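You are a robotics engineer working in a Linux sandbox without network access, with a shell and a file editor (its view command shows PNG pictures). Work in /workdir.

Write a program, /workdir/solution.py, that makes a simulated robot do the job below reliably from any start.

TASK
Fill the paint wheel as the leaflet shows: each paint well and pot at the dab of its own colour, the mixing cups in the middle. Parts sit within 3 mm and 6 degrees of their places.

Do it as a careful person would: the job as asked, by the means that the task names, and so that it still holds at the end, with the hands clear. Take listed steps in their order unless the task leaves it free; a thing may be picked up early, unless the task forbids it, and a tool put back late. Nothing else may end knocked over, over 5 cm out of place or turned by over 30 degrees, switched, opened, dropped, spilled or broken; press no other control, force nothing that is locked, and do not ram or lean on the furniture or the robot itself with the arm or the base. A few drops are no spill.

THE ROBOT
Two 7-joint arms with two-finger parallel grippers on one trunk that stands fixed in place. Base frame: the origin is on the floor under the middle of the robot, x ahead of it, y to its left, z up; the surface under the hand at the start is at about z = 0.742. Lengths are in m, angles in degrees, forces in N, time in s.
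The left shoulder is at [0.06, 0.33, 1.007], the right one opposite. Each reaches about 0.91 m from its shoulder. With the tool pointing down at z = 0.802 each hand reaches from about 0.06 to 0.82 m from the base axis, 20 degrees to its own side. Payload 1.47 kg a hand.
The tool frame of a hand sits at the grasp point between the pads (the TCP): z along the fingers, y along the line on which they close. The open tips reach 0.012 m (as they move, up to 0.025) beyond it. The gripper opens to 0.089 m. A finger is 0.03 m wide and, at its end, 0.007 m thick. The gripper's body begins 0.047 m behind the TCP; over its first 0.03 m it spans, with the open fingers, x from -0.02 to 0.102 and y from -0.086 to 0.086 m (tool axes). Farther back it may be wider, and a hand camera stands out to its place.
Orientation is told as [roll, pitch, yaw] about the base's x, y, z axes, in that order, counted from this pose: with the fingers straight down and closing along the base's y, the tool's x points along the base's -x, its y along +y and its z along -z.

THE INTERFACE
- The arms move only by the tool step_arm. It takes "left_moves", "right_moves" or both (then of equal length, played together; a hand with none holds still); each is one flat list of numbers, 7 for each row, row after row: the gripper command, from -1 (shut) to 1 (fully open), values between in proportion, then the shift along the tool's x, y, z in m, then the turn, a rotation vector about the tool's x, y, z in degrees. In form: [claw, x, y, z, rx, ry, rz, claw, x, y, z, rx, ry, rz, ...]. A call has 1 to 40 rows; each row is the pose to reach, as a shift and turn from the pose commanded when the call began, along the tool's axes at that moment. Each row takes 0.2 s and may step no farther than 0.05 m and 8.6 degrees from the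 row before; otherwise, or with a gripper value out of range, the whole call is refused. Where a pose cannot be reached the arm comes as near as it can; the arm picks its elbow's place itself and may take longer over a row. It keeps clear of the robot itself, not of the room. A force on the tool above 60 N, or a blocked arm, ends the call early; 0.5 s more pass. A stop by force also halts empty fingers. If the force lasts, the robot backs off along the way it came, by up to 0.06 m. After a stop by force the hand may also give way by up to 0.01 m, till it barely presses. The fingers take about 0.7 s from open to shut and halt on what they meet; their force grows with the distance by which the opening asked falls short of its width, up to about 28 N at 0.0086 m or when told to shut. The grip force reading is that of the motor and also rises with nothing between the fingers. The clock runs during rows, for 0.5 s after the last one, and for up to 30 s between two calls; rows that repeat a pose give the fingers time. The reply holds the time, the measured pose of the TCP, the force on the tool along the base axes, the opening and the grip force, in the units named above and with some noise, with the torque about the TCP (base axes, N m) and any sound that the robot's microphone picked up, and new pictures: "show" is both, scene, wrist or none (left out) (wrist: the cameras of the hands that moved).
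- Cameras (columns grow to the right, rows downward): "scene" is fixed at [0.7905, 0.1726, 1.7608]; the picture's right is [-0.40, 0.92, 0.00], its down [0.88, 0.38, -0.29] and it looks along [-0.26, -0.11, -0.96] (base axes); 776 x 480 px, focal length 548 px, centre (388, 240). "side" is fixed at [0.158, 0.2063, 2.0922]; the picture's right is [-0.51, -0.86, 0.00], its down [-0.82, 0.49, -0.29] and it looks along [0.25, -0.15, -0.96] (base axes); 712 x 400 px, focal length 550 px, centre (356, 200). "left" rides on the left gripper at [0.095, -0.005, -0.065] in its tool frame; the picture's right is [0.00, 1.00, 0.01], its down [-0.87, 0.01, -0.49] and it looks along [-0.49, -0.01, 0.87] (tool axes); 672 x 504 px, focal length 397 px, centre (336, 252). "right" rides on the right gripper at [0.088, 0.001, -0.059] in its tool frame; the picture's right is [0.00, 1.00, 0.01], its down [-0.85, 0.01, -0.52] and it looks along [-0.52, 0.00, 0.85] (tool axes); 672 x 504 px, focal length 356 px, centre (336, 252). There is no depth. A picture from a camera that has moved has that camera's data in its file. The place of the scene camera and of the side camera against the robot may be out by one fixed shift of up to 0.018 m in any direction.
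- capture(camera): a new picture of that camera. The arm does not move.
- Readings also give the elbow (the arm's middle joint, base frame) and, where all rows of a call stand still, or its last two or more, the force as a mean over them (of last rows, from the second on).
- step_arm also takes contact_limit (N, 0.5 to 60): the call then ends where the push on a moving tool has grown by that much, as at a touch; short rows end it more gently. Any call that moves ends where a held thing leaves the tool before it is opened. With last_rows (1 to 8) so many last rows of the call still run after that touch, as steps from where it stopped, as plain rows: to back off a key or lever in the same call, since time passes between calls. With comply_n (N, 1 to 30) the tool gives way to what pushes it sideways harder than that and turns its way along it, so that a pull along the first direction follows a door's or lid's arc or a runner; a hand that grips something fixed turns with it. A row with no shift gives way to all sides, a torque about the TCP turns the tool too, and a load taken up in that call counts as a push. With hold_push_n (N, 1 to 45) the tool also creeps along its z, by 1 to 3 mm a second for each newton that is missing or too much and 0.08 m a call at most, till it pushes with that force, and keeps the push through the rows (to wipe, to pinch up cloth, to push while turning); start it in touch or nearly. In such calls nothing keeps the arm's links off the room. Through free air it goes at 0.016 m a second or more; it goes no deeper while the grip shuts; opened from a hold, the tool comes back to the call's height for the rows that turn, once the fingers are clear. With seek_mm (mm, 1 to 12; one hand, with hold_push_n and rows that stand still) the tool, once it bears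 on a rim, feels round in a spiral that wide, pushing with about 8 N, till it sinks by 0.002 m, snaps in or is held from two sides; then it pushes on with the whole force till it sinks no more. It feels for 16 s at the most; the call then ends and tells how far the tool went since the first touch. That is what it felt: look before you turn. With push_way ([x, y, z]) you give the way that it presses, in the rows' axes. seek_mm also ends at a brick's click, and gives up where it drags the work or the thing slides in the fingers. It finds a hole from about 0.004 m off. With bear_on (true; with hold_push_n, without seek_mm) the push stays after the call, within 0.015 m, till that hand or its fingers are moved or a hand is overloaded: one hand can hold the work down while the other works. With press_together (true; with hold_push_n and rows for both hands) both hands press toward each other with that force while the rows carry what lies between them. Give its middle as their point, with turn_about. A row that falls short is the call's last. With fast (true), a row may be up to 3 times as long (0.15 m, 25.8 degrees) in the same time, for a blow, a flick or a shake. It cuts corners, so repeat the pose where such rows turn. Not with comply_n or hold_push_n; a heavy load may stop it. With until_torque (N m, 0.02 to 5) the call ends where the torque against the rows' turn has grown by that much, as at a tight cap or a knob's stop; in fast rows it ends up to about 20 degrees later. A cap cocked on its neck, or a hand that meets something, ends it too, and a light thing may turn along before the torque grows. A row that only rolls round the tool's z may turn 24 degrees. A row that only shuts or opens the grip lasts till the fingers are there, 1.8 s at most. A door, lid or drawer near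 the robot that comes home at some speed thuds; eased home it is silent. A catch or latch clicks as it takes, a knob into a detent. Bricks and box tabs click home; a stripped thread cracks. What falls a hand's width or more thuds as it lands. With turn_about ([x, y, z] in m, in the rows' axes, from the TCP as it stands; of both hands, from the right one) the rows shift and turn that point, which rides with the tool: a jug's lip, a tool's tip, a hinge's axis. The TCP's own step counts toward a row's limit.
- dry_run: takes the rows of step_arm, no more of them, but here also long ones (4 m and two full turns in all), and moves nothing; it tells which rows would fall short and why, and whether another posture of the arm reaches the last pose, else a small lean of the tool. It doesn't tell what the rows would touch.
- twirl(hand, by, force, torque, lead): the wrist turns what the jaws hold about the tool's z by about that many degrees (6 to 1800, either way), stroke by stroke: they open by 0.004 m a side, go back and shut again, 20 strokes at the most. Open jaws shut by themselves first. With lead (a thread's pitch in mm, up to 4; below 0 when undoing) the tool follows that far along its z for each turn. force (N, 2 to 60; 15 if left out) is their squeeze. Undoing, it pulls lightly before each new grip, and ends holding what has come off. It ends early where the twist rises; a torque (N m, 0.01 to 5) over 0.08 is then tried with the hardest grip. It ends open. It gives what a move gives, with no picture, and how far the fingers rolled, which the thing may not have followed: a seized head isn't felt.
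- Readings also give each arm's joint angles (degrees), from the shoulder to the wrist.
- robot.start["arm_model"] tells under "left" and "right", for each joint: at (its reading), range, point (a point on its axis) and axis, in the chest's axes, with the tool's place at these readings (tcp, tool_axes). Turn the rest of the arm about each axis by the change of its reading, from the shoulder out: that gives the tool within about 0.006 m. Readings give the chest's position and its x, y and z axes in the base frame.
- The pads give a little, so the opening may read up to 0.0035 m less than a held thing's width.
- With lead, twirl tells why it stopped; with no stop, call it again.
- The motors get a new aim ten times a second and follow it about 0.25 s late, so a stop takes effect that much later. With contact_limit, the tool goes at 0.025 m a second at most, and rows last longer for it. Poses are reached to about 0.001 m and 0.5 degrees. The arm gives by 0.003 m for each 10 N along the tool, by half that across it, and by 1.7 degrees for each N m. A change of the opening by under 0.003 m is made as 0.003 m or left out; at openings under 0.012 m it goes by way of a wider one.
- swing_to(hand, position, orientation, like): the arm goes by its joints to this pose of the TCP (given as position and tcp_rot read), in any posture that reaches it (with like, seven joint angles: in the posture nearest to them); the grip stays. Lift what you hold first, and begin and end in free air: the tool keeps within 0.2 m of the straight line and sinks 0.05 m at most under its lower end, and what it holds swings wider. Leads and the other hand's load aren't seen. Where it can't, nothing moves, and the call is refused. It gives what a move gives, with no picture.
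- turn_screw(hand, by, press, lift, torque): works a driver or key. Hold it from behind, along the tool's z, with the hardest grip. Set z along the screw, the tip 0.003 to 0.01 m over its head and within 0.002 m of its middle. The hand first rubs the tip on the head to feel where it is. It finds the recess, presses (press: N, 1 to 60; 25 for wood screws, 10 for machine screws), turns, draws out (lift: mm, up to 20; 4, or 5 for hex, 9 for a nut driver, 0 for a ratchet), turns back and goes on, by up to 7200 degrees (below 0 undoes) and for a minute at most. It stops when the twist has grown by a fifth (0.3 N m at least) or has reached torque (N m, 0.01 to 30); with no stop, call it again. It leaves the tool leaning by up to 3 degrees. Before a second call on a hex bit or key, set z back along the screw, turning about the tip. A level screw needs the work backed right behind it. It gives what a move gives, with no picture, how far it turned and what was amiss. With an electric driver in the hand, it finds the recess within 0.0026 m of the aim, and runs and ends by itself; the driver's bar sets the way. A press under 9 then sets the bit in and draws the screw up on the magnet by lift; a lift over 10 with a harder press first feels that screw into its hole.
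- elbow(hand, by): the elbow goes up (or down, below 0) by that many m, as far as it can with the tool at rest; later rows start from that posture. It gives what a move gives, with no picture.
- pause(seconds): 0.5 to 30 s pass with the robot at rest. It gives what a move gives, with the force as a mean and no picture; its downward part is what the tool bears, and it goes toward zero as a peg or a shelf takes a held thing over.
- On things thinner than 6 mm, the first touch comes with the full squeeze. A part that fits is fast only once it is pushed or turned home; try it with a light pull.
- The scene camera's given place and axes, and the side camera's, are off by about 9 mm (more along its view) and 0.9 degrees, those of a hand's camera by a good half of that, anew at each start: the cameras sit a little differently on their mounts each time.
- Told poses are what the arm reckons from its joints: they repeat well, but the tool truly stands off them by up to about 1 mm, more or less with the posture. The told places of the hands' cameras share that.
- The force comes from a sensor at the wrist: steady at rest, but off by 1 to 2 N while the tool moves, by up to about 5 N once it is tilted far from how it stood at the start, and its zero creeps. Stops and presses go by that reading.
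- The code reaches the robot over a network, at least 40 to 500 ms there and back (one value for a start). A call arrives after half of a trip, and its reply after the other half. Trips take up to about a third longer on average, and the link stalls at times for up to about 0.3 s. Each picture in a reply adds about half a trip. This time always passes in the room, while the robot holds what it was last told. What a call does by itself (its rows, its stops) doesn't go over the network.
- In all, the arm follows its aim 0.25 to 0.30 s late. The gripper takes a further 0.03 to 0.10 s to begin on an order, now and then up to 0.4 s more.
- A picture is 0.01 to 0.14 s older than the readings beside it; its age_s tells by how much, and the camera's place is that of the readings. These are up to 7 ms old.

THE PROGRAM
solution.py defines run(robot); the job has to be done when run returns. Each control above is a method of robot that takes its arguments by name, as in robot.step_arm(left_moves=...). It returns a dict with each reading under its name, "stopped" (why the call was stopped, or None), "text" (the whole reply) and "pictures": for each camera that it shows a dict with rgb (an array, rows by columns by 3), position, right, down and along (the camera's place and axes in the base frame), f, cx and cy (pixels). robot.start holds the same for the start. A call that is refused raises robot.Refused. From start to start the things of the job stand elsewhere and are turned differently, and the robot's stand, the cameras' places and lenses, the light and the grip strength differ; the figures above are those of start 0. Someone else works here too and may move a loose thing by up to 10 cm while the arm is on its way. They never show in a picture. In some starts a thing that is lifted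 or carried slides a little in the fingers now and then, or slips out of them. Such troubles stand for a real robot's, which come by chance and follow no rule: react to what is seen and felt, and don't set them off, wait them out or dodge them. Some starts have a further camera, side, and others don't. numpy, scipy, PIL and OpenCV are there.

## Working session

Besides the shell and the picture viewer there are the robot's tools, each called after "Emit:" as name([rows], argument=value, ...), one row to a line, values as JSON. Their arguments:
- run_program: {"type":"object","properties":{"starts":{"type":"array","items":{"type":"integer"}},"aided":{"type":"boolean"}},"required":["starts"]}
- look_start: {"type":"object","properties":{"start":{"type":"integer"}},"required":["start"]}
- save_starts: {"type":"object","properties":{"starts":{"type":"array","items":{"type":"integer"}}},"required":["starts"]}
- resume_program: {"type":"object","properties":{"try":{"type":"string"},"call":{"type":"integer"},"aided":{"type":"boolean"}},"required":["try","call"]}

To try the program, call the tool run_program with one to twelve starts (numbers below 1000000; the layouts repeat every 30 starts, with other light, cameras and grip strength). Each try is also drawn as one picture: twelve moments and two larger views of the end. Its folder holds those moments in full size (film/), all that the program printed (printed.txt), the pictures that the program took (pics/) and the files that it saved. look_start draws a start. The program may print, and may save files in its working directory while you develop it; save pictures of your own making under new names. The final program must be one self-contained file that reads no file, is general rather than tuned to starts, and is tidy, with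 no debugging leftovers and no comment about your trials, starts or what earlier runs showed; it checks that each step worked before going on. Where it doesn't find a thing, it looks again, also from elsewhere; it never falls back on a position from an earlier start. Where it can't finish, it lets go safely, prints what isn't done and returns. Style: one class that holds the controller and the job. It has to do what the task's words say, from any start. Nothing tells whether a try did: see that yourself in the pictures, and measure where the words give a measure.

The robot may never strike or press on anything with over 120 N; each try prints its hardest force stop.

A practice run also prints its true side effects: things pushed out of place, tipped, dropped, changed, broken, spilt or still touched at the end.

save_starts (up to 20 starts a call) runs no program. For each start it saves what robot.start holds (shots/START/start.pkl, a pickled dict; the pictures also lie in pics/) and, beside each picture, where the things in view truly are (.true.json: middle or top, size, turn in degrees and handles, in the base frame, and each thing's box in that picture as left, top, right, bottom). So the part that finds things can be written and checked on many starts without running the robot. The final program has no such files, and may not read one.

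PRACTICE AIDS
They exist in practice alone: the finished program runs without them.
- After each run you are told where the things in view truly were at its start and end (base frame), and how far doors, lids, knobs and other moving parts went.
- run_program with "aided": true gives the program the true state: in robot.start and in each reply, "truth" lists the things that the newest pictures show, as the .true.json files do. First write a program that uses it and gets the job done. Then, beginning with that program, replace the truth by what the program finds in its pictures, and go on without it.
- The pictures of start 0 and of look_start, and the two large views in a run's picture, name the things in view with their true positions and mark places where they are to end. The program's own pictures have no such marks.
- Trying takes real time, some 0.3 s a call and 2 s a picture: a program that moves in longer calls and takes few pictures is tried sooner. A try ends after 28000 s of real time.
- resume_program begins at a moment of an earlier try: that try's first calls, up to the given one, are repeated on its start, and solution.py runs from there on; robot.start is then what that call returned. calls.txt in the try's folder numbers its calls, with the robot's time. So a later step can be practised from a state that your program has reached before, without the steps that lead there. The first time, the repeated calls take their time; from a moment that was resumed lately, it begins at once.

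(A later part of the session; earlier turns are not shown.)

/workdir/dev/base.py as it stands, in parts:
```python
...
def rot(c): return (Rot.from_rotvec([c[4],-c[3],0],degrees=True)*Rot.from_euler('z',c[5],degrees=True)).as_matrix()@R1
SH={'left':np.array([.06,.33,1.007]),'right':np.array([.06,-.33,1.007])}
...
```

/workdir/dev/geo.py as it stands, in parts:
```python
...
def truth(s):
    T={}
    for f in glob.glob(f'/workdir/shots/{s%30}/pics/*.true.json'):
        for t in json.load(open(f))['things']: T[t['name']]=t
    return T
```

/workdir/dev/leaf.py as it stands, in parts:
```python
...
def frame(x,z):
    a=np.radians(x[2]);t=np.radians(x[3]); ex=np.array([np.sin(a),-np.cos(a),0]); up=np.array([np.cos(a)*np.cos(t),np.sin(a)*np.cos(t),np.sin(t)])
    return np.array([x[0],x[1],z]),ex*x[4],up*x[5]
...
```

View /workdir/view/a.png

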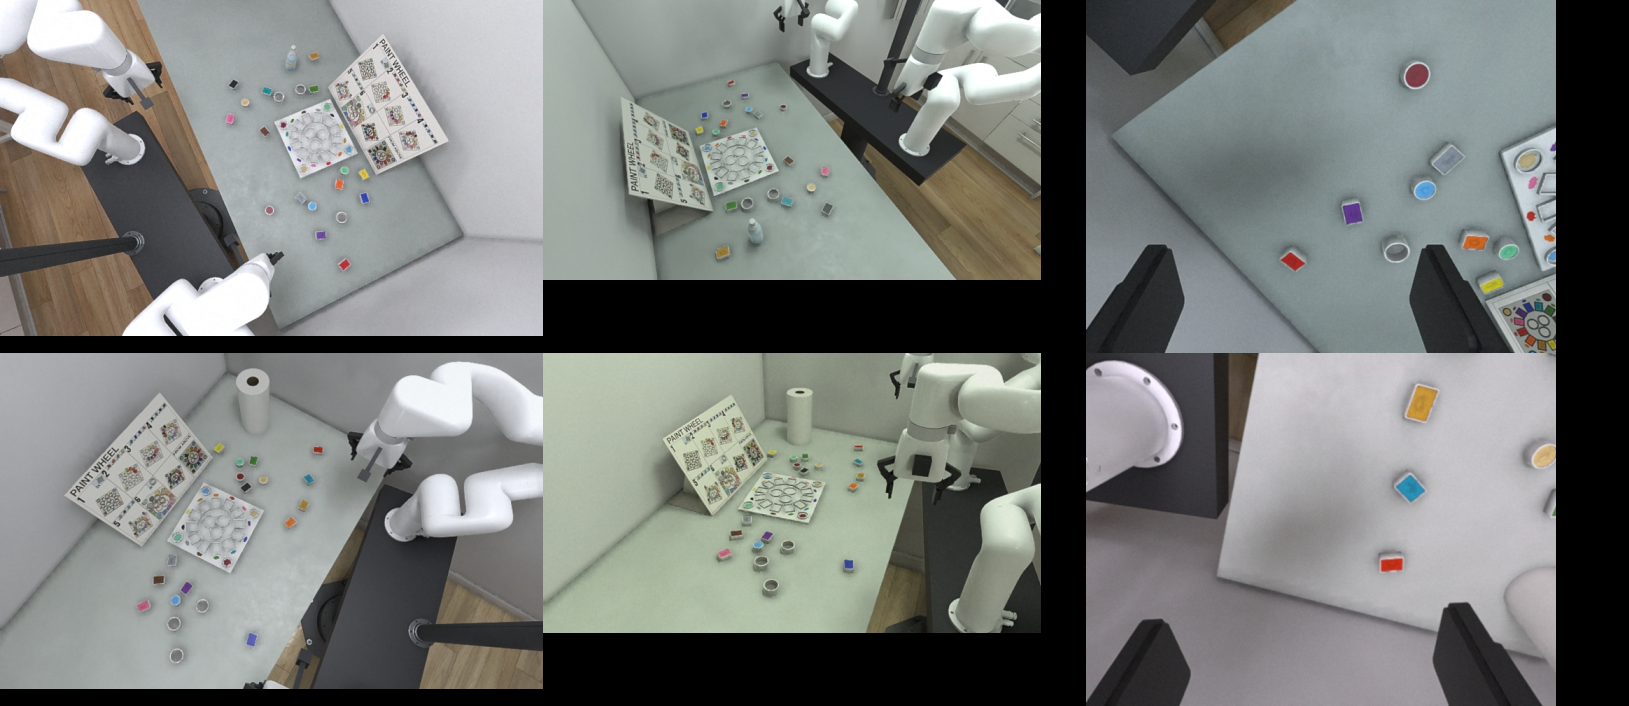

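```bash
cd /workdir; cat > dev/iktest.py <<'E'
import sys; sys.path.insert(0,'/workdir/dev')
from base import *; from geo import *
def fk(m,q):
    R=np.eye(3);t=np.array([0,0,1.007]);P=[];A=[]
    for p,a,d in zip(np.array(m['point']),np.array(m['axis']),np.radians(q-np.array(m['at']))):
        P.append(R@p+t);A.append(R@a);T=cv2.Rodrigues(a/np.linalg.norm(a)*d)[0];t=t+R@(p-T@p);R=R@T
    return np.array(P),np.array(A),R@m['tcp']+t,R@np.array(m['tool_axes']).T
def track(m,q,c0,c1,w):
    d=c1-c0;n=int(max(1,np.ceil(np.linalg.norm(d[:3])/.045),np.ceil(np.linalg.norm(d[3:])/7.5)))
    for i in range(1,n+1):
        c=c0+d*i/n
        for it in range(4):
            P,A,p,R=fk(m,q);J=np.r_[np.cross(A,p-P).T,A.T]*w;e=np.r_[c[:3]-p,Rot.from_matrix(rot(c)@R.T).as_rotvec()]
            q=q+np.degrees(w*(J.T@np.linalg.solve(J@J.T+1e-5*np.eye(6),e)))
    return q
if __name__=='__main__':
  for f in ('005_start1','006_start2','006_start27'):
    D=pickle.load(open(f'runs/{f}/data.pkl','rb'))
    for h in SH:
        m=D['start']['arm_model'][h];L=[(c,o) for hh,c,o in D['log'] if hh==h][:14];out=[]
        for (c0,o0),(c1,o1) in zip(L,L[1:]):
            q=track(m,np.array(o0[h+'_joint angles']),c0,c1,np.ones(7));qt=np.array(o1[h+'_joint angles'])
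            out.append((round(float((q-qt)[2]),1),round(1000*np.linalg.norm(fk(m,q)[0][3]-o1[h+'_elbow'])),round(1000*np.linalg.norm(fk(m,qt)[2]-o1[h+'_position']))))
        print(f,h,out)
  for s,px in ((8,[(1112-1086,137),(1320-1086,350)]),(18,[(1218-1086,577-353),(1510-1086,645-353)])):
    D=pickle.load(open(f'runs/006_start{s}/data.pkl','rb'));c=cam(D['shots'][9]['pic']);z=truth(s)['paint wheel base']['foot_top_z'][0]
    r=np.c_[(np.array(px)/.7-c['c'])/c['f'],[1,1]]@c['R'].T;P=c['p']+r*((z-c['p'][2])/r[:,2:]);d=P[1]-P[0];d/=np.linalg.norm(d);n=np.array([-d[1],d[0],0]);print(P.round(3),n)
    for h,cc,o in D['log']:
        if o['stopped']:
            Pj,A,_,_=fk(D['start']['arm_model'][h],np.array(o[h+'_joint angles']));print('elbow to wall',(Pj[3]-P[0])@n,A[3].round(2))
E
python3 dev/iktest.py
```

```text
005_start1 left [(-2.9, 0, 1), (1.9, 3, 1), (-0.4, 1, 0), (-0.3, 1, 0), (1.0, 4, 0), (0.0, 0, 0), (-0.7, 1, 0), (-0.6, 1, 1), (1.0, 5, 1), (2.3, 2, 1), (0.8, 0, 0), (1.7, 2, 1), (-2.5, 4, 1)]
005_start1 right [(-2.5, 1, 0), (2.2, 4, 1), (-1.8, 5, 0), (0.4, 1, 1), (1.2, 4, 0), (-1.3, 3, 1), (0.0, 1, 1), (1.4, 3, 1), (-0.0, 0, 0), (2.2, 0, 1), (-0.3, 2, 0)]
006_start2 left [(0.0, 0, 0), (0.0, 1, 1), (-2.6, 2, 0), (1.7, 3, 0), (-0.4, 1, 1), (0.8, 2, 1), (-0.4, 1, 1), (-0.2, 1, 0), (0.1, 2, 1)]
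006_start2 right [(-0.0, 4, 0), (-0.8, 1, 1), (0.2, 0, 1), (0.7, 1, 1), (-0.6, 2, 1), (-1.0, 4, 1), (1.0, 3, 1), (-1.2, 5, 0), (0.1, 3, 1)]
006_start27 left [(-0.0, 1, 0), (-1.7, 3, 0), (2.3, 3, 1), (-1.3, 2, 0), (-0.1, 1, 1), (-0.2, 1, 1), (1.2, 4, 1), (-0.8, 1, 0), (-0.1, 2, 0)]
006_start27 right [(0.2, 2, 0), (-1.3, 2, 0), (0.9, 1, 1), (-2.1, 4, 1), (0.7, 2, 0), (-0.2, 1, 1), (0.7, 3, 1), (-0.2, 4, 0), (-13.0, 118, 0)]
[[ 0.202 -0.548  0.733]
 [ 0.743 -0.624  0.733]] [0.13864407 0.99034228 0.        ]
elbow to wall 0.10586666881872621 [-0.26  0.95  0.15]
elbow to wall 0.09066484578605047 [-0.53  0.82  0.21]
[[ 0.156 -0.585  0.745]
 [ 0.752 -0.666  0.745]] [0.13503826 0.99084039 0.        ]
elbow to wall 0.14468563375505222 [-0.25  0.96  0.09]
elbow to wall 0.142082950095661 [-0.26  0.96  0.13]
elbow to wall 0.12529544938888004 [-0.49  0.84  0.21]
```

```bash
mkdir -p /workdir/src; cd /workdir; cat > src/00_head.py <<'E'
"""Fills the paint wheel in the leaflet's order: paint wells, gouache pots, mixing cups.

Lengths are in metres and angles in degrees. The pose of a hand is the array
[x, y, z, lean along x, lean along y, heading]: the lean tips the fingers away
from straight down, the heading points to the camera's side of the hand. The
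pose of a thing is a pair (middle of its top, rotation matrix).
"""
from types import SimpleNamespace as Record

import cv2
import numpy as np
from scipy import ndimage
from scipy.optimize import least_squares, linear_sum_assignment
from scipy.sparse.csgraph import dijkstra
from scipy.spatial.transform import Rotation

# The kit at its nominal size; its actual scale is measured.
HALF = {"well": (0.020, 0.015), "pot": (0.017, 0.017), "cup": (0.022, 0.022)}
HEIGHT = {"well": 0.018, "pot": 0.021, "cup": 0.024}
RIM = {"well": 0.0014, "pot": 0.002, "cup": 0.0026}
PLATE_HALF, PLATE_HEIGHT, WALL_HEIGHT = 0.135, 0.012, 0.007
CREST, CHAMFER_FOOT, WALL_WIDTH, PLAY = 0.0063, 0.0052, 0.0028, 0.0004
WELL_CIRCLE, DAB_CIRCLE, POT_CIRCLE, CUP_CIRCLE = 0.090, 0.1255, 0.1485, 0.031
LEAFLET_WIDTH, LEAFLET_LENGTH, LEAFLET_SLOPE = 0.42, 0.297, 62.0

# Each paint: its kind of part, the bearing of its dab on the wheel, its colour against white.
PAINTS = {
    "scarlet": ("well", 0, (0.88, 0.20, 0.18)),
    "orange": ("well", 30, (1.00, 0.50, 0.16)),
    "ochre": ("well", 60, (0.85, 0.61, 0.22)),
    "lemon yellow": ("well", 90, (1.00, 0.92, 0.24)),
    "lamp black": ("well", 120, (0.19, 0.19, 0.20)),
    "pale grey": ("well", 150, (0.64, 0.66, 0.70)),
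    "umber": ("well", 180, (0.48, 0.28, 0.18)),
    "sap green": ("well", 210, (0.31, 0.57, 0.18)),
    "turquoise": ("well", 240, (0.16, 0.64, 0.70)),
    "ultramarine": ("well", 270, (0.17, 0.24, 0.72)),
    "violet": ("well", 300, (0.46, 0.23, 0.65)),
    "rose": ("well", 330, (0.97, 0.46, 0.66)),
    "sky blue": ("pot", 45, (0.40, 0.70, 0.96)),
    "mint green": ("pot", 135, (0.47, 0.88, 0.65)),
    "crimson": ("pot", 225, (0.60, 0.15, 0.22)),
    "sand": ("pot", 315, (0.92, 0.79, 0.54)),
}
LEAFLET_STEPS = (
    ("scarlet", "orange", "ochre", "lemon yellow"),
    ("turquoise", "ultramarine", "violet", "rose"),
    ("lamp black", "pale grey", "umber", "sap green"),
    ("sand", "crimson", "mint green", "sky blue"),
    ("mixing",),
)

# The robot.
HANDS = {"left": 1, "right": -1}
USUAL_TABLE = 0.742
UPPER_ARM, FOREARM, FOREARM_BEND, WRIST_OFFSET, HAND_LENGTH = 0.2977, 0.3512, 12.75, 0.076, 0.247
FULL_OPENING, FINGER_HALF_WIDTH, FINGER_THICKNESS = 0.089, 0.015, 0.007
HOVER = 0.09
# Balls (x, y, z, radius; tool axes) that hold the hand. The first one holds the fingers.
HAND_BALLS = np.array([
    (0, 0, 0.005, 0.042), (0, 0.055, -0.047, 0.028), (0, -0.055, -0.047, 0.028),
    (0, 0.022, -0.078, 0.038), (0, -0.022, -0.078, 0.038), (0, 0.012, -0.125, 0.042),
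    (0, -0.012, -0.125, 0.042), (0, 0, -0.172, 0.05), (0, 0, -0.215, 0.044),
    (0, 0, -0.258, 0.044), (-0.04, 0, -0.1, 0.03), (0.058, 0, -0.105, 0.02),
])
UP = np.array([0.0, 0.0, 1.0])


class PaintWheelJob:
    """The controller of both arms, what is known about the table, and the job itself."""

    def __init__(self, robot):
        self.robot = robot
        self.reading = robot.start
        self.chest = np.array(robot.start["chest position"], float)
        self.arm_model = robot.start["arm_model"]
        self.shoulder = {hand: self.chest + self.arm_model[hand]["point"][0] for hand in HANDS}
        self.jaws = {hand: FULL_OPENING for hand in HANDS}
        self.fixed_cameras = [name for name in robot.start["pictures"] if name not in HANDS]
        self.mount = {name: np.zeros(6) for name in robot.start["pictures"]}
        self.cast = {name: np.ones(3) for name in robot.start["pictures"]}
        self.hand_balls = {hand: self.balls_with_camera(hand) for hand in HANDS}
        self.random = np.random.default_rng(0)
        self.table, self.scale = USUAL_TABLE, 1.0
        self.wheel = self.leaflet = self.held = None
        self.walls, self.posts, self.parts = [], [], []
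        self.seats = [self.new_seat(name, kind, bearing) for name, (kind, bearing, _) in PAINTS.items()]
        self.seats += [self.new_seat("mixing", "cup", bearing) for bearing in (90, 210, 330)]

    # ------------------------------------------------------------------ geometry

    @staticmethod
    def turn(vector):
        return Rotation.from_rotvec(vector, degrees=True).as_matrix()

    @staticmethod
    def unit(vectors):
        return vectors / (np.linalg.norm(vectors, axis=-1, keepdims=True) + 1e-12)

    @staticmethod
    def toward(bearing):
        """Level unit vectors with these bearings."""
        angle = np.radians(bearing)
        return np.stack([np.cos(angle), np.sin(angle), np.zeros_like(angle)], -1)

    @staticmethod
    def bearing(vectors):
        return np.degrees(np.arctan2(vectors[..., 1], vectors[..., 0]))

    @staticmethod
    def wrap(angle, period=360.0):
        return (angle + period / 2) % period - period / 2

    @staticmethod
    def tilt(rotation):
        return np.degrees(np.arccos(np.clip(rotation[2, 2], -1, 1)))

    @staticmethod
    def combinations(*axes):
        """One row for each combination of the values on the axes."""
        return np.stack(np.meshgrid(*axes, indexing="ij"), -1).reshape(-1, len(axes)).astype(float)

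    def new_seat(self, name, kind, bearing):
        circle = {"well": WELL_CIRCLE, "pot": POT_CIRCLE, "cup": CUP_CIRCLE}[kind]
        way = self.toward(bearing)
        return Record(name=name, kind=kind, bearing=bearing, middle=circle * way,
                      dab=(DAB_CIRCLE if kind == "well" else circle) * way)

    def on_wheel(self, points):
        """Base-frame places of points given in the wheel's nominal frame."""
        return self.wheel[0] + self.scale * points @ self.wheel[1].T

    def seated_pose(self, seat):
        top = self.on_wheel(seat.middle + HEIGHT[seat.kind] * UP)
        return top, self.wheel[1] @ self.turn(seat.bearing * UP)

    def outline(self, kind, count=24, spread=0.78):
        """Points round a part of nominal size, with their outward normals."""
        length, width = HALF[kind]
        if kind != "well":
            normals = self.toward(np.arange(count) * 360 / count)
            return length * normals, normals
        normals = np.repeat(self.toward(np.arange(4) * 90.0), count // 4, 0)
        along = np.tile(np.linspace(-spread, spread, count // 4), 4)[:, None]
        return (normals + along * np.cross(UP, normals)) * (length, width, 0), normals

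    def rim_model(self, kind):
        """The bright rim of a part: points on its inner and outer edge, and its tangents."""
        points, normals = self.outline(kind, 40)
        return np.stack([(points - RIM[kind] * normals) * self.scale, points * self.scale,
                         np.cross(UP, normals)])

    def wall_model(self, scale):
        """The bright tops of the seats' walls, in the form of rim_model."""
        pieces = []
        for seat in self.seats:
            rotation = self.turn(seat.bearing * UP)
            points, normals = (item @ rotation.T for item in self.outline(seat.kind, 20, 0.6))
            inner = seat.middle + points + PLAY * normals
            outer = inner + WALL_WIDTH * normals
            pieces.append(np.stack([(inner + CHAMFER_FOOT * UP) * scale, (outer + CREST * UP) * scale,
                                    np.cross(UP, normals)]))
        return np.concatenate(pieces, 1)

    def hull(self, kind, pose, grow=0.0):
        """Points whose convex hull is the body of a part."""
        points, normals = self.outline(kind, 16, 1.0)
        top = points * self.scale + grow * normals
        return pose[0] + np.vstack([top, top - HEIGHT[kind] * self.scale * UP]) @ pose[1].T

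E
cat > src/10_vision.py <<'E'
    # ------------------------------------------------------------------ pictures

    def new_view(self, camera, picture):
        """A picture with its camera's geometry and a mask of what the robot doesn't hide."""
        axes = np.stack([picture["right"], picture["down"], picture["along"]], 1)
        rgb = np.asarray(picture["rgb"], np.float32)
        view = Record(camera=camera, rgb=rgb, focal=float(picture["f"]),
                      centre=np.array([picture["cx"], picture["cy"]]) - 0.5,
                      told=(np.array(picture["position"], float), Rotation.from_matrix(axes).as_matrix()),
                      pale=np.log((rgb / self.cast[camera]).min(2).astype(np.float32) + 60),
                      clear=np.zeros(rgb.shape[:2], np.float32))
        self.set_mount(view, self.mount[camera])
        view.clear[2:-2, 2:-2] = 1
        for hand in HANDS:
            if hand == camera:
                for finger in self.finger_boxes(hand):
                    self.blot(view, view.clear, finger)
            else:
                ball = self.unit(self.combinations(*[(-1, -0.4, 0.4, 1)] * 3))
                for middle, radius in zip(*self.present_balls(hand)):
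                    self.blot(view, view.clear, middle + (radius + 0.012) * ball)
        return view

    def set_mount(self, view, error):
        """Corrects the told place of a view's camera by a shift and a turn in its own axes."""
        view.place = view.told[0] + view.told[1] @ error[:3]
        view.axes = view.told[1] @ self.turn(error[3:])

    def look(self, camera):
        return self.new_view(camera, self.robot.capture(camera=camera)["pictures"][camera])

    @staticmethod
    def project(view, points):
        local = (points - view.place) @ view.axes
        return local[..., :2] / np.maximum(local[..., 2:], 1e-3) * view.focal + view.centre

    @staticmethod
    def sample(image, pixels):
        """The image's values at these pixels; zero outside it."""
        flat = np.clip(pixels.reshape(-1, 2), -9, 9999).astype(np.float32)
        sheet = np.pad(flat, ((0, -len(flat) % 2048), (0, 0))).reshape(-1, 2048, 2)
        values = cv2.remap(image, sheet, None, cv2.INTER_LINEAR)
        return values.reshape(-1, *image.shape[2:])[:len(flat)].reshape(pixels.shape[:-1] + image.shape[2:])

    def sees(self, view, points):
        return self.sample(view.clear, self.project(view, points)) > 0.99

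    def blot(self, view, mask, points):
        """Clears the mask where the convex body round the points appears."""
        points = points[(points - view.place) @ view.axes[:, 2] > 0.02]
        if len(points) > 2:
            cv2.fillConvexPoly(mask, cv2.convexHull(self.project(view, points).round().astype(np.int32)), 0)

    def sheet(self, low, high, height, step):
        """A level grid of points; its rows follow x and its columns y."""
        xs, ys = np.arange(low[0], high[0], step), np.arange(low[1], high[1], step)
        return self.combinations(xs, ys, [height]).reshape(len(xs), len(ys), 3)

    @staticmethod
    def shifted_mean(layers, offsets, border):
        """The mean of the layers, each read at its own offset; a border is cut off all round."""
        rows, columns = np.array(layers[0].shape) - 2 * border
        total = np.zeros((rows, columns), np.float32)
        for layer, (row, column) in zip(layers, np.round(offsets).astype(int) + border):
            total += layer[row:row + rows, column:column + columns]
        return total / len(layers)

    def find_ridges(self, view, model, pose, reach, clear):
        """Seeks each piece of a bright ridge within reach of where the pose puts it."""
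        inner, outer, tangent = model @ pose[1].T
        middle = pose[0] + (inner + outer) / 2
        pixels = self.project(view, middle)
        along = self.project(view, middle + 0.0012 * tangent) - pixels
        across = self.unit(along[:, ::-1] * (-1, 1))
        span = self.project(view, pose[0] + outer) - self.project(view, pose[0] + inner)
        half = np.maximum(abs((span * across).sum(1)) / 2, 0.9)
        sight = view.place - middle
        zoom = view.focal / np.maximum(-sight @ view.axes[:, 2], 0.04)
        slope = (sight * np.cross(tangent, pose[1][:, 2])).sum(1) / np.maximum(sight @ pose[1][:, 2], 1e-6)
        shifts = np.linspace(-1, 1, 41) * np.maximum(reach * zoom, 1.8)[:, None]
        probes = half[:, None] * (-1, -1, 1, 1) + (-0.9, 0.9, -0.9, 0.9)
        spots = pixels[:, None, None] + (shifts[:, :, None] + probes[:, None])[..., None] * across[:, None, None]
        level = np.mean([self.sample(view.pale, spots + k * along[:, None, None]) for k in (-1, 0, 1)], 0)
        rise, fall = level[..., 1] - level[..., 0], level[..., 2] - level[..., 3]
        strength = ndimage.gaussian_filter1d(rise + fall + np.minimum(rise, fall), 1.0, axis=1)
        best, index = strength.argmax(1), np.arange(len(middle))
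        shown = (self.sample(clear, spots[:, 14:27:6]).min((1, 2)) > 0.99) & (abs(slope) < 2.2)
        found = shown & (best > 0) & (best < 40) & (strength[index, best] > 0.05)
        return Record(points=((model[0] + model[1]) / 2)[found], across=across[found], zoom=zoom[found],
                      pixels=(pixels + shifts[index, best, None] * across)[found], shown=int(shown.sum()))

    def misfit(self, view, ridges, pose, stretch=1.0):
        """How many pixels each ridge piece lies beside its place under the pose."""
        pixels = self.project(view, pose[0] + stretch * ridges.points @ pose[1].T)
        return ((pixels - ridges.pixels) * ridges.across).sum(1)

    def fit(self, views, model, pose, slack, reaches=(0.003, 0.0015, 0.0008), masks=None):
        """Fits a ridge model's pose to views; slack tells how far it may shift and turn."""
        masks = masks or [view.clear for view in views]
        slack, change = np.asarray(slack, float), np.zeros(6)

        def moved(by):
            return pose[0] + by[:3] * slack[:3], self.turn(by[3:] * slack[3:]) @ pose[1]

        def errors(by):
            return np.concatenate([self.misfit(view, each, moved(by)) for view, each in zip(views, ridges)])

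        for reach in reaches:
            ridges = [self.find_ridges(view, model, moved(change), reach, mask)
                      for view, mask in zip(views, masks)]
            zoom = np.concatenate([each.zoom for each in ridges])
            error = errors(change)
            slopes = np.stack([errors(change + 0.01 * axis) - error for axis in np.eye(6)], 1) / 0.01
            step = np.zeros(6)
            for width in (1.0, 0.5, 0.25, 0.2, 0.2):
                spread = np.maximum(width * reach * zoom, 0.5)
                weighted = slopes.T / (1 + ((error + slopes @ step) / spread) ** 2) ** 2
                step = -np.linalg.solve(weighted @ slopes + np.eye(6), weighted @ error + change)
            change = change + step
        agreeing = int((abs(errors(change)) < np.maximum(0.0003 * zoom, 0.6)).sum())
        shown = sum(each.shown for each in ridges)
        return Record(pose=moved(change), agreeing=agreeing, quality=agreeing / max(shown, 1),
                      shown=shown / len(views) / model.shape[1])

    # ------------------------------------------------------------------ the wheel

    @staticmethod
    def chroma(rgb):
        logs = np.log(np.asarray(rgb, np.float32) + 0.08)
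        return logs - logs.mean(-1, keepdims=True)

    def match_dabs(self, view, middle, reach, yaws, scales):
        """Finds the wheel roughly, by the pattern of its coloured dabs."""
        step, border = 0.003, 58
        extent = reach + border * step
        grid = self.sheet(middle[:2] - extent, middle[:2] + extent, self.table + PLATE_HEIGHT, step)
        pixels = self.project(view, grid)
        chroma = self.chroma(view.rgb / 200)
        chroma -= np.median(chroma[::8, ::8], (0, 1))
        chroma = self.sample(chroma * view.clear[..., None], pixels)
        strength = np.linalg.norm(chroma, axis=2)
        layers, dabs = [], []
        for seat in self.seats:
            hue = self.chroma(PAINTS[seat.name][2]) if seat.name in PAINTS else np.zeros(3)
            if np.linalg.norm(hue) > 0.2:
                alike = np.clip((chroma @ self.unit(hue) / (strength + 1e-6) - 0.75) / 0.2, 0, 1)
                layers.append(cv2.GaussianBlur(alike * np.clip(strength / 0.2 - 0.4, 0, 1), (0, 0), 1.2))
                dabs.append(seat.dab)
        best = Record(score=-1.0)
        for yaw, scale in self.combinations(yaws, scales):
            rotation = self.turn(yaw * UP)
            score = self.shifted_mean(layers, (np.array(dabs) @ rotation.T)[:, :2] * scale / step, border)
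            row, column = np.unravel_index(score.argmax(), score.shape)
            if score[row, column] > best.score:
                best = Record(score=score[row, column], scale=scale,
                              pose=(grid[row + border, column + border], rotation))
        return best

    def spot_wheel(self, views):
        """Takes the wheel's rough pose from the view that shows it best; tells whether one does."""
        best = max((self.match_dabs(view, np.array([0.62, 0.0]), np.array([0.25, 0.35]),
                                    np.arange(0, 360, 4), self.scale * np.array([0.94, 1.0, 1.06]))
                    for view in views), key=lambda match: match.score)
        if best.score > 0.3:
            self.wheel = best.pose
        return best.score > 0.3

    def sight_wheel(self, view):
        """The walls' ridges in a view whose camera isn't calibrated yet, or None."""
        yaw = self.bearing(self.wheel[1][:, 0])
        match = self.match_dabs(view, self.wheel[0], 0.06, yaw + np.arange(-6, 6.1, 1.5),
                                np.arange(0.86, 1.15, 0.02))
        model = self.wall_model(match.scale)
        fit = self.fit([view], model, match.pose, (0.004, 0.004, 0.004, 0.7, 0.7, 2),
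                       (0.005, 0.004, 0.003, 0.0015, 0.001))
        if fit.quality < 0.45 or fit.agreeing < 60:
            return None
        ridges = self.find_ridges(view, model, fit.pose, 0.0008, view.clear)
        plate = self.toward(np.arange(15, 360, 30.0)) * 0.123 * match.scale @ fit.pose[1].T + fit.pose[0]
        white = self.sample(view.rgb, self.project(view, plate[self.sees(view, plate)]))
        return Record(view=view, ridges=ridges, scale=match.scale, pose=fit.pose, white=white)

    def calibrate(self, sightings):
        """Solves for the wheel's pose and scale and for how each camera sits on its mount."""
        cameras = sorted({each.view.camera for each in sightings})
        slack = np.array([[0.004] * 3 + [0.45] * 3 if name in HANDS else [0.012] * 3 + [0.8] * 3
                          for name in cameras])
        place, rotation = sightings[-1].pose

        def unpack(x):
            return ((place + x[:3] * 0.001, self.turn(x[3] * UP) @ self.turn(self.bearing(rotation[:, 0]) * UP)),
                    sightings[-1].scale + x[4] * 0.01, x[5:5 + slack.size].reshape(-1, 6) * slack,
                    x[5 + slack.size:].reshape(-1, 3) * 0.0004)

        def errors(x, spread):
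            pose, scale, mounts, drifts = unpack(x)
            terms = [x[5:]]
            for each, drift in zip(sightings, drifts):
                self.set_mount(each.view, mounts[cameras.index(each.view.camera)])
                error = self.misfit(each.view, each.ridges, (pose[0] + drift, pose[1]), scale / each.scale)
                terms.append(0.7 * error / (1 + (error / spread) ** 2) ** 0.35)
            return np.concatenate(terms)

        x = np.zeros(5 + slack.size + 3 * len(sightings))
        for spread in (50.0, 0.5):
            x = least_squares(errors, x, args=(spread,), method="lm", max_nfev=12 * len(x)).x
        self.wheel, self.scale, mounts, _ = unpack(x)
        self.table = self.wheel[0][2] - PLATE_HEIGHT * self.scale
        for name, mount in zip(cameras, mounts):
            white = np.vstack([each.white for each in sightings if each.view.camera == name]) + 1
            self.mount[name] = mount
            self.cast[name] = np.median(white / white.mean(1, keepdims=True), 0)

E
cat > src/20_parts.py <<'E'
    # ------------------------------------------------------------------ the parts

    def rim_guesses(self, view, low, high, ground):
        """Kinds and poses of outlines that look like the rim of a part standing on the ground."""
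        step, border = 0.00125, 24
        grid = self.sheet(low - border * step, high + border * step, ground + 0.021 * self.scale, step)
        pixels = self.project(view, grid)
        pale = cv2.GaussianBlur(self.sample(view.pale, pixels), (0, 0), 0.6)
        shown = cv2.erode(self.sample(view.clear, pixels), np.ones((5, 5))) > 0.99
        gap = np.clip(1.8 * (view.place[2] - ground) / view.focal / step, 2.0, 3.5)
        layers = []
        for way in self.toward(np.arange(12) * 15.0) * gap:
            sides = [cv2.warpAffine(pale, np.float32([[1, 0, k * way[1]], [0, 1, k * way[0]]]), pale.shape[::-1])
                     for k in (-1, 1)]
            ridge = np.clip((pale - np.maximum(*sides)) / 0.04, 0, 1) * shown
            layers.append(np.maximum(ridge, 0.6 * cv2.dilate(ridge, np.ones((3, 3)))))
        guesses = []
        for kind in HALF:
            points, normals = self.outline(kind, 20)
            yaws = np.arange(0, 180, 6.0) if kind == "well" else np.zeros(1)
            scores = np.stack([self.shifted_mean(
                [layers[k] for k in np.round((self.bearing(normals) + yaw) / 15).astype(int) % 12],
                (points @ self.turn(yaw * UP).T)[:, :2] * self.scale / step, border) for yaw in yaws])
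            score = scores.max(0)
            peaks = np.argwhere((score > 0.45) & (score == cv2.dilate(score, np.ones((17, 17)))))
            for row, column in sorted(peaks, key=lambda peak: -score[tuple(peak)])[:30]:
                ray = grid[row + border, column + border] - view.place
                top = view.place + ray * (ground + HEIGHT[kind] * self.scale - view.place[2]) / ray[2]
                guesses.append((kind, (top, self.turn(yaws[scores[:, row, column].argmax()] * UP))))
        return guesses

    def over_plate(self, points, margin=0.0):
        local = (points - self.wheel[0]) @ self.wheel[1]
        return abs(local[..., :2]).max(-1) < PLATE_HALF * self.scale + margin

    def colour_of(self, view, kind, pose):
        """The colour inside a rim, against the rim's own white."""
        points, _ = self.outline(kind)
        inside = pose[0] + np.vstack([points * 0.35, points * 0.55]) * self.scale @ pose[1].T
        inside = inside[self.sees(view, inside)]
        rim = pose[0] + self.rim_model(kind)[:2].mean(0) @ pose[1].T
        rim = rim[self.sees(view, rim)]
        if len(inside) < 8 or len(rim) < 8:
            return None
        paint, white = (self.sample(view.rgb, self.project(view, spots)) / self.cast[view.camera]
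                        for spots in (inside, rim))
        return np.median(paint, 0) / (np.percentile(white.mean(1), 75) + 1)

    def parts_in(self, view, low, high):
        """The parts that stand upright on the table within these bounds."""
        found = []
        for kind, pose in self.rim_guesses(view, low, high, self.table):
            if self.over_plate(pose[0]):
                continue
            fit = self.fit([view], self.rim_model(kind), pose, (0.003, 0.003, 0.0003, 0.1, 0.1, 6),
                           (0.002, 0.001))
            colour = self.colour_of(view, kind, fit.pose)
            if fit.quality > 0.62 and fit.shown > 0.6 and colour is not None:
                distance = np.linalg.norm(fit.pose[0] - view.place)
                found.append(Record(kind=kind, pose=fit.pose, colour=colour, quality=fit.quality,
                                    weight=fit.agreeing * view.focal / distance))
        kept = []
        for each in sorted(found, key=lambda each: -each.weight):
            if all(np.linalg.norm(each.pose[0] - other.pose[0]) > 0.024 for other in kept):
                kept.append(each)
        return kept

E
cat > src/40_arm.py <<'E'
    # ------------------------------------------------------------------ the arms' shape

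    def tool(self, hand):
        """The measured place and axes of a hand's tool."""
        turned = Rotation.from_euler("xyz", self.reading[hand + "_tcp_rot"], degrees=True).as_matrix()
        return np.array(self.reading[hand + "_position"], float), turned * (-1, 1, -1)

    def leaning(self, poses):
        return self.turn(np.stack([poses[..., 4], -poses[..., 3], np.zeros_like(poses[..., 3])], -1))

    def tool_axes(self, poses):
        return self.leaning(poses) @ self.turn(poses[..., 5:] * UP) * (1, -1, -1)

    def hand_pose(self, hand):
        """The measured pose; the last joint tells which full turn the heading is on."""
        place, axes = self.tool(hand)
        pose = np.r_[place, self.unit(axes[:2, 2]) * self.tilt(-axes), 0.0]
        heading = self.bearing(self.leaning(pose).T @ axes[:, 0])
        near = self.bearing(place - self.shoulder[hand]) + HANDS[hand] * self.reading[hand + "_joint angles"][6]
        pose[5] = near + self.wrap(heading - near)
        return pose

    @staticmethod
    def tip_length(opening):
        """How far the finger tips reach beyond the TCP."""
        return np.sqrt(0.055 ** 2 - (opening / 2 - 0.009) ** 2) - 0.0299

    def finger_boxes(self, hand):
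        place, axes = self.tool(hand)
        opening = self.reading[hand + "_opening"]
        box = self.combinations((-0.0165, 0.0165), (opening / 2 - 0.0003, opening / 2 + 0.014),
                                (-0.04, self.tip_length(opening) + 0.002))
        return [place + box * (1, side, 1) @ axes.T for side in (-1, 1)]

    def balls_with_camera(self, hand):
        place, axes = self.tool(hand)
        picture = self.robot.start["pictures"][hand]
        housing = np.array(picture["position"]) - 0.016 * np.array(picture["along"])
        return np.vstack([HAND_BALLS, np.r_[(housing - place) @ axes, 0.025]])

    def posture(self, hand, poses):
        """The arm at each pose with its elbow up, and the degrees that its joints have to spare."""
        axes = self.tool_axes(poses)
        along = axes[..., 2]
        flange = poses[:, :3] - HAND_LENGTH * along
        forearm = self.unit((flange - self.shoulder[hand]) * (1, 1, 0))
        for _ in range(4):
            offset = self.unit(forearm - (forearm * along).sum(1, keepdims=True) * along)
            wrist = flange - WRIST_OFFSET * offset
            span = np.linalg.norm(wrist - self.shoulder[hand], axis=1, keepdims=True)
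            line = (wrist - self.shoulder[hand]) / span
            hinge = self.unit(np.cross(UP, line))
            ahead = np.clip((span ** 2 + UPPER_ARM ** 2 - FOREARM ** 2) / (2 * span), -UPPER_ARM, UPPER_ARM)
            elbow = self.shoulder[hand] + ahead * line + np.sqrt(UPPER_ARM ** 2 - ahead ** 2) * np.cross(line, hinge)
            chord, bend = self.unit(wrist - elbow), np.radians(FOREARM_BEND)
            forearm = np.cos(bend) * chord + np.sin(bend) * np.cross(hinge, chord)
        outward = self.bearing(line)
        swing = self.wrap(self.bearing(np.einsum("nji,nj->ni", self.leaning(poses), offset)) - outward)
        twist = poses[:, 5] - outward - swing
        flex = np.degrees(np.arccos(np.clip((forearm * along).sum(1), -1, 1)))
        spare = np.min([166 - abs(twist), 100 - abs(swing), flex - 13,
                        (0.642 - span[:, 0]) * 1000, (span[:, 0] - 0.23) * 1000], 0)
        return Record(place=poses[:, :3], axes=axes, wrist=wrist, elbow=elbow, hinge=hinge,
                      forearm=forearm, twist=twist, spare=spare)

    def arm_balls(self, hand, arm):
        """Middles and radii of balls that hold the arm in each of the postures."""
        balls = self.hand_balls[hand]
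        flange = arm.place - HAND_LENGTH * arm.axes[..., 2]
        knuckle = self.unit(np.cross(arm.forearm, arm.axes[..., 2]))
        outer = HANDS[hand] * arm.hinge
        links = [((flange + arm.wrist) / 2 + 0.01 * arm.axes[..., 2], 0.05),
                 (arm.wrist + 0.03 * knuckle, 0.052), (arm.wrist - 0.03 * knuckle, 0.052),
                 (arm.wrist - 0.09 * arm.forearm, 0.07), (arm.wrist - 0.18 * arm.forearm, 0.06),
                 (arm.wrist - 0.27 * arm.forearm + 0.03 * outer, 0.075),
                 (arm.elbow, 0.065), (arm.elbow + 0.065 * outer, 0.062),
                 ((arm.elbow + self.shoulder[hand]) / 2, 0.07)]
        middles = np.concatenate([arm.place[:, None] + np.einsum("nij,kj->nki", arm.axes, balls[:, :3]),
                                  np.stack([middle for middle, _ in links], 1)], 1)
        return middles, np.r_[balls[:, 3], [radius for _, radius in links]]

    def chain(self, hand, joints):
        """The arm at these joint angles, in the form of posture, with its Jacobian."""
        model = self.arm_model[hand]
        turns = self.turn(self.unit(np.array(model["axis"])) * (joints - np.array(model["at"]))[:, None])
        rotation, shift, points, axes = np.eye(3), self.chest, [], []
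        for point, axis, turn in zip(np.array(model["point"]), np.array(model["axis"]), turns):
            points.append(rotation @ point + shift)
            axes.append(rotation @ axis)
            shift, rotation = shift + rotation @ (point - turn @ point), rotation @ turn
        points, axes, place = np.array(points), np.array(axes), rotation @ model["tcp"] + shift
        return Record(place=place[None], axes=(rotation @ np.array(model["tool_axes"]).T)[None],
                      wrist=points[4:5], elbow=points[3:4], hinge=axes[3:4],
                      forearm=axes[4:5] * np.sign(axes[4] @ (points[4] - points[3])),
                      jacobian=np.vstack([np.cross(axes, place - points).T, axes.T]))

    def present_balls(self, hand):
        middles, radii = self.arm_balls(hand, self.chain(hand, np.array(self.reading[hand + "_joint angles"])))
        return middles[0], radii

E
cat > dev/load.py <<'E'
import sys,glob,pickle,types,time; sys.path.insert(0,'/workdir/dev')
import numpy as np,cv2
from geo import truth; from mont import mont
open('/workdir/dev/core.py','w').write(''.join(open(f).read() for f in sorted(glob.glob('/workdir/src/*.py'))))
from core import *
np.set_printoptions(suppress=True,linewidth=200,precision=3)
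def job_for(start): return PaintWheelJob(types.SimpleNamespace(start=start))
def shots(run):
    D=pickle.load(open(f'/workdir/runs/{run}/data.pkl','rb')); return D,job_for(D['start'])
def view(j,s): j.reading=s['last']; return j.new_view(s['cam'],s['pic'])
E
cat > dev/t1.py <<'E'
from load import *
for run in sys.argv[1:]:
    D,j=shots(run);T=truth(int(run.split('start')[1]));b=T['paint wheel base']
    S=[s for s in D['shots'] if s['tag']!='grip' and not s['last']['stopped'] or s['cam'] in('scene','side')]
    V=[view(j,s) for s in S];t=time.time()
    print(run,j.spot_wheel(V[:1]),j.wheel[0],j.bearing(j.wheel[1][:,0]),b['centre'],b['yaw'],round(time.time()-t,1))
    G=[j.sight_wheel(v) for v in V];print([len(g.ridges.points) if g else None for g in G],round(time.time()-t,1))
    j.calibrate([g for g in G if g]);print((j.wheel[0]*1000).round(1),round(j.table,4),b['foot_top_z'],round(j.scale*.27,4),b['size'][0],round(time.time()-t,1))
    V=[view(j,s) for s in S];pickle.dump((vars(j),V),open(f'runs/{run}/cal.pkl','wb'))
    for s,v in zip(S,V):
        if s['tag']=='wheel':continue
        t=time.time();F=j.parts_in(v,np.array([.28,-.65]),np.array([1.0,.65]));out=[]
        for f in F:
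            n,tt=min(T.items(),key=lambda kv:np.linalg.norm(kv[1]['centre'][:2]-f.pose[0][:2]));e=np.linalg.norm(tt['centre'][:2]-f.pose[0][:2])
            out.append('%s%s:%.0f/%.0f'%(f.kind[0],'' if f.kind in n else '!!',e*1000,f.quality*10) if e<.015 else '%s(%.2f,%.2f)/%.0f'%(f.kind[0],*f.pose[0][:2],f.quality*10))
        print(' ',v.camera,len(F),round(time.time()-t,1),' '.join(sorted(out)))
E
python3 dev/t1.py 005_start1 006_start2 006_start8 006_start18 006_start27
```

```text
005_start1 True [0.604 0.034 0.754] -84.00000000000003 [0.624, 0.028, 0.752] -86.0 0.1
[344, 346, 245, 364, 310, 372, 308, 145, 143, 160, 237, 358, 301, 372, 306, 182, 142, 194] 0.9
[623.3  28.6 754.1] 0.7423 [0.742, 0.761] 0.2656 0.266 2.1
  scene 24 0.5 c(0.44,0.36)/10 c(0.48,0.20)/10 c(0.67,0.21)/10 c(0.86,-0.02)/6 p(0.45,-0.14)/10 p(0.85,0.01)/6 p:1/10 p:2/10 p:3/10 w(0.82,0.01)/7 w(0.86,-0.06)/6 w(0.96,0.10)/6 w:1/10 w:1/10 w:1/10 w:2/10 w:2/10 w:2/10 w:2/10 w:2/7 w:2/8 w:2/9 w:2/9 w:2/9
  side 18 0.4 c(0.44,0.36)/10 c(0.48,0.20)/10 c(0.67,0.22)/10 p(0.45,-0.14)/8 p:3/10 p:3/10 p:4/10 w:1/9 w:2/8 w:3/10 w:3/8 w:3/8 w:3/8 w:4/8 w:4/8 w:4/9 w:4/9 w:5/8
006_start2 True [0.691 0.067 0.754] -64.0 [0.687, 0.067, 0.749] -65.0 0.1
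[335, 346, 119, 356, 72, 317, 343, 337, 346, None, 96, 99, 329, 337, 342, 353] 0.7
[686.9  67.2 749.9] 0.7387 [0.74, 0.758] 0.2524 0.252 1.7
  scene 23 0.4 c(0.52,-0.04)/10 c(0.56,-0.26)/10 c(0.74,0.42)/10 p(0.62,-0.15)/10 p(0.92,0.13)/6 p(0.93,0.16)/6 p(0.95,0.16)/7 p:0/10 p:0/10 p:0/10 w(0.96,-0.08)/6 w(0.97,0.04)/6 w:1/10 w:1/10 w:1/10 w:1/10 w:1/10 w:1/10 w:1/10 w:1/8 w:1/9 w:1/9 w:2/10
  side 18 0.4 c(0.52,-0.04)/10 c(0.56,-0.25)/10 c(0.74,0.42)/10 c(0.92,0.21)/6 c(1.00,-0.09)/6 p!!:10/6 p(0.62,-0.15)/8 p(0.90,-0.57)/8 p:2/10 p:2/10 p:3/10 w:0/9 w:1/10 w:1/10 w:1/9 w:2/10 w:2/9 w:2/9
  left 8 0.2 c(0.74,0.42)/10 p:0/10 p:0/10 p:0/10 w:0/10 w:0/10 w:0/10 w:0/10
  left 8 0.2 c(0.52,-0.04)/10 c(0.74,0.42)/10 p:1/10 p:1/9 p:2/10 w:0/10 w:1/10 w:1/10
  left 7 0.3 c(0.74,0.42)/10 p:1/10 p:1/10 p:1/10 w:0/10 w:0/10 w:1/10
  right 6 0.2 c(0.52,-0.04)/10 c(0.55,-0.26)/10 p(0.62,-0.15)/10 w:0/10 w:0/9 w:1/7
  right 6 0.2 c(0.52,-0.04)/10 p(0.62,-0.15)/10 w:0/10 w:0/10 w:0/9 w:1/10
  right 10 0.3 c(0.52,-0.04)/8 c(0.56,-0.26)/10 p(0.62,-0.15)/10 w:0/10 w:0/10 w:0/9 w:1/10 w:1/10 w:1/7 w:1/9
006_start8 True [ 0.67  -0.062  0.754] -100.0 [0.718, -0.041, 0.742] -100.0 0.1
[316, 323, 118, 101, 122, 348, 353, 340, 363, 192, 112, 347, 351, 335, 334] 0.7
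[718.9 -42.  743.4] 0.7319 [0.733, 0.751] 0.2598 0.259 1.7
  scene 22 0.4 c(0.61,-0.36)/10 c(0.69,0.18)/10 c(0.78,0.16)/10 c(0.87,-0.22)/6 c(0.89,-0.25)/9 c(0.95,-0.00)/6 p(0.56,0.24)/10 p(0.90,-0.13)/6 p:3/10 p:3/10 p:4/10 w(0.86,-0.26)/6 w(0.90,-0.04)/6 w(0.92,-0.08)/7 w:2/10 w:2/7 w:2/9 w:2/9 w:4/10 w:4/8 w:4/9 w:5/10
  side 20 0.3 c!!:10/7 c!!:12/8 c(0.62,-0.36)/10 c(0.69,0.19)/10 c(0.78,0.17)/10 p(0.56,0.24)/10 p(0.98,-0.20)/6 p(0.99,-0.07)/7 p:2/10 p:3/9 p:4/10 w(0.98,-0.17)/6 w:2/10 w:2/10 w:2/10 w:2/10 w:2/10 w:2/8 w:2/9 w:3/10
  left 6 0.3 c(0.96,0.03)/7 p(0.56,0.24)/10 w:0/10 w:0/10 w:1/10 w:1/10
  left 7 0.2 c(0.69,0.19)/10 c(0.78,0.16)/10 p(0.56,0.24)/10 w:0/10 w:0/10 w:1/10 w:1/10
  left 9 0.3 c(0.69,0.18)/10 c(0.78,0.16)/10 p(0.56,0.24)/10 w:0/10 w:0/8 w:1/10 w:1/10 w:1/8 w:1/9
  right 10 0.2 c(0.61,-0.36)/9 p:1/10 p:1/10 p:2/10 w:2/10 w:2/10 w:2/10 w:2/10 w:2/10 w:2/9
  right 8 0.3 c(0.61,-0.36)/10 p:1/10 p:2/10 w:1/10 w:2/10 w:2/10 w:2/10 w:2/10
006_start18 True [ 0.655 -0.038  0.754] -91.99999999999999 [0.668, -0.058, 0.754] -93.0 0.1
[304, 343, None, 109, 92, 327, 350, 335, 333, 262, 111, 329, 348, 345, 325] 0.7
[667.4 -57.1 756.8] 0.7455 [0.745, 0.763] 0.2545 0.255 1.5
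  scene 21 0.4 c(0.58,0.21)/10 c(0.58,0.37)/10 c(0.64,0.29)/10 p(0.58,-0.28)/8 p(0.92,0.03)/7 p(1.00,-0.20)/7 p:3/10 p:3/8 p:4/10 w(0.83,-0.26)/7 w(0.85,-0.09)/6 w(0.87,-0.27)/6 w(0.88,-0.06)/6 w(0.88,-0.16)/8 w(0.90,-0.04)/6 w(0.99,-0.31)/6 w:3/10 w:3/8 w:3/8 w:3/9 w:4/9
  side 18 0.3 c(0.58,0.21)/10 c(0.58,0.37)/10 c(0.64,0.30)/10 p(0.88,-0.05)/6 p(0.88,-0.18)/7 p(0.89,0.04)/7 p:3/10 p:4/8 p:6/10 w(0.87,-0.35)/6 w(0.90,-0.10)/7 w(0.90,-0.14)/6 w(0.90,-0.34)/6 w:3/9 w:4/8 w:4/8 w:5/8 w:6/8
  left 4 0.2 c(0.58,0.21)/10 c(0.58,0.37)/10 c(0.64,0.29)/10 w:2/10
  left 9 0.2 c(0.58,0.21)/10 c(0.58,0.37)/9 c(0.64,0.29)/9 p:1/10 w:2/10 w:2/10 w:2/10 w:2/10 w:2/10
  left 7 0.2 c(0.58,0.21)/10 c(0.58,0.37)/10 c(0.64,0.29)/10 p:1/10 w:1/10 w:2/10 w:2/8
  right 9 0.2 p(0.58,-0.28)/10 p:1/10 p:1/10 w:0/10 w:0/10 w:1/10 w:1/10 w:1/7 w:1/7
  right 5 0.3 p(0.59,-0.28)/10 p:1/10 p:1/10 w:1/10 w:1/9
006_start27 True [ 0.661 -0.068  0.754] -76.00000000000001 [0.674, -0.049, 0.741] -76.0 0.1
[None, 359, 147, 76, 102, 335, 345, 330, 327, 88, 315, 93, 311, 325, 322, 352] 0.7
[673.3 -49.7 745.8] 0.734 [0.732, 0.751] 0.2639 0.264 1.6
  scene 20 0.4 c(0.53,0.12)/10 c(0.67,0.20)/10 c(0.84,-0.23)/10 p(0.50,0.07)/10 p(0.73,-0.24)/10 p(0.74,-0.40)/10 p(0.81,-0.30)/10 p(0.90,0.03)/7 p(0.94,-0.20)/7 w(0.59,-0.34)/10 w(0.59,0.21)/8 w(0.60,-0.29)/10 w(0.65,-0.34)/9 w(0.68,0.28)/8 w(0.77,0.13)/9 w(0.89,-0.03)/7 w(0.90,-0.18)/6 w(0.91,-0.23)/6 w(0.93,-0.03)/7 w(0.93,-0.09)/7
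  side 18 0.3 c!!:9/6 c(0.54,0.14)/10 c(0.68,0.22)/10 c(0.85,-0.21)/10 c(0.89,0.02)/7 p(0.50,0.08)/9 p(0.91,-0.17)/6 p:1/10 p:1/8 p:1/8 w(0.92,0.00)/6 w:0/9 w:1/10 w:1/10 w:1/9 w:2/10 w:2/9 w:3/8
  left 9 0.3 c(0.54,0.13)/10 p(0.51,0.08)/10 w(0.89,0.00)/6 w(0.98,0.06)/7 w:1/10 w:1/10 w:1/10 w:1/10 w:1/8
  left 9 0.2 c(0.54,0.13)/10 c(0.68,0.22)/10 p(0.50,0.08)/10 w:1/10 w:1/10 w:1/10 w:1/10 w:1/8 w:2/10
  left 9 0.3 c(0.54,0.13)/7 c(0.68,0.21)/10 p(0.50,0.08)/10 w:1/10 w:2/10 w:2/10 w:2/10 w:2/10 w:3/10
  right 6 0.2 p:2/10 w:1/10 w:2/10 w:2/10 w:2/10 w:2/10
  right 8 0.2 p:1/10 p:1/10 w:1/10 w:1/10 w:1/10 w:1/10 w:1/10 w:2/10
  right 10 0.3 c(0.85,-0.21)/10 p:1/10 p:1/9 p:2/10 w:1/10 w:1/10 w:1/10 w:1/10 w:1/10 w:1/8
```

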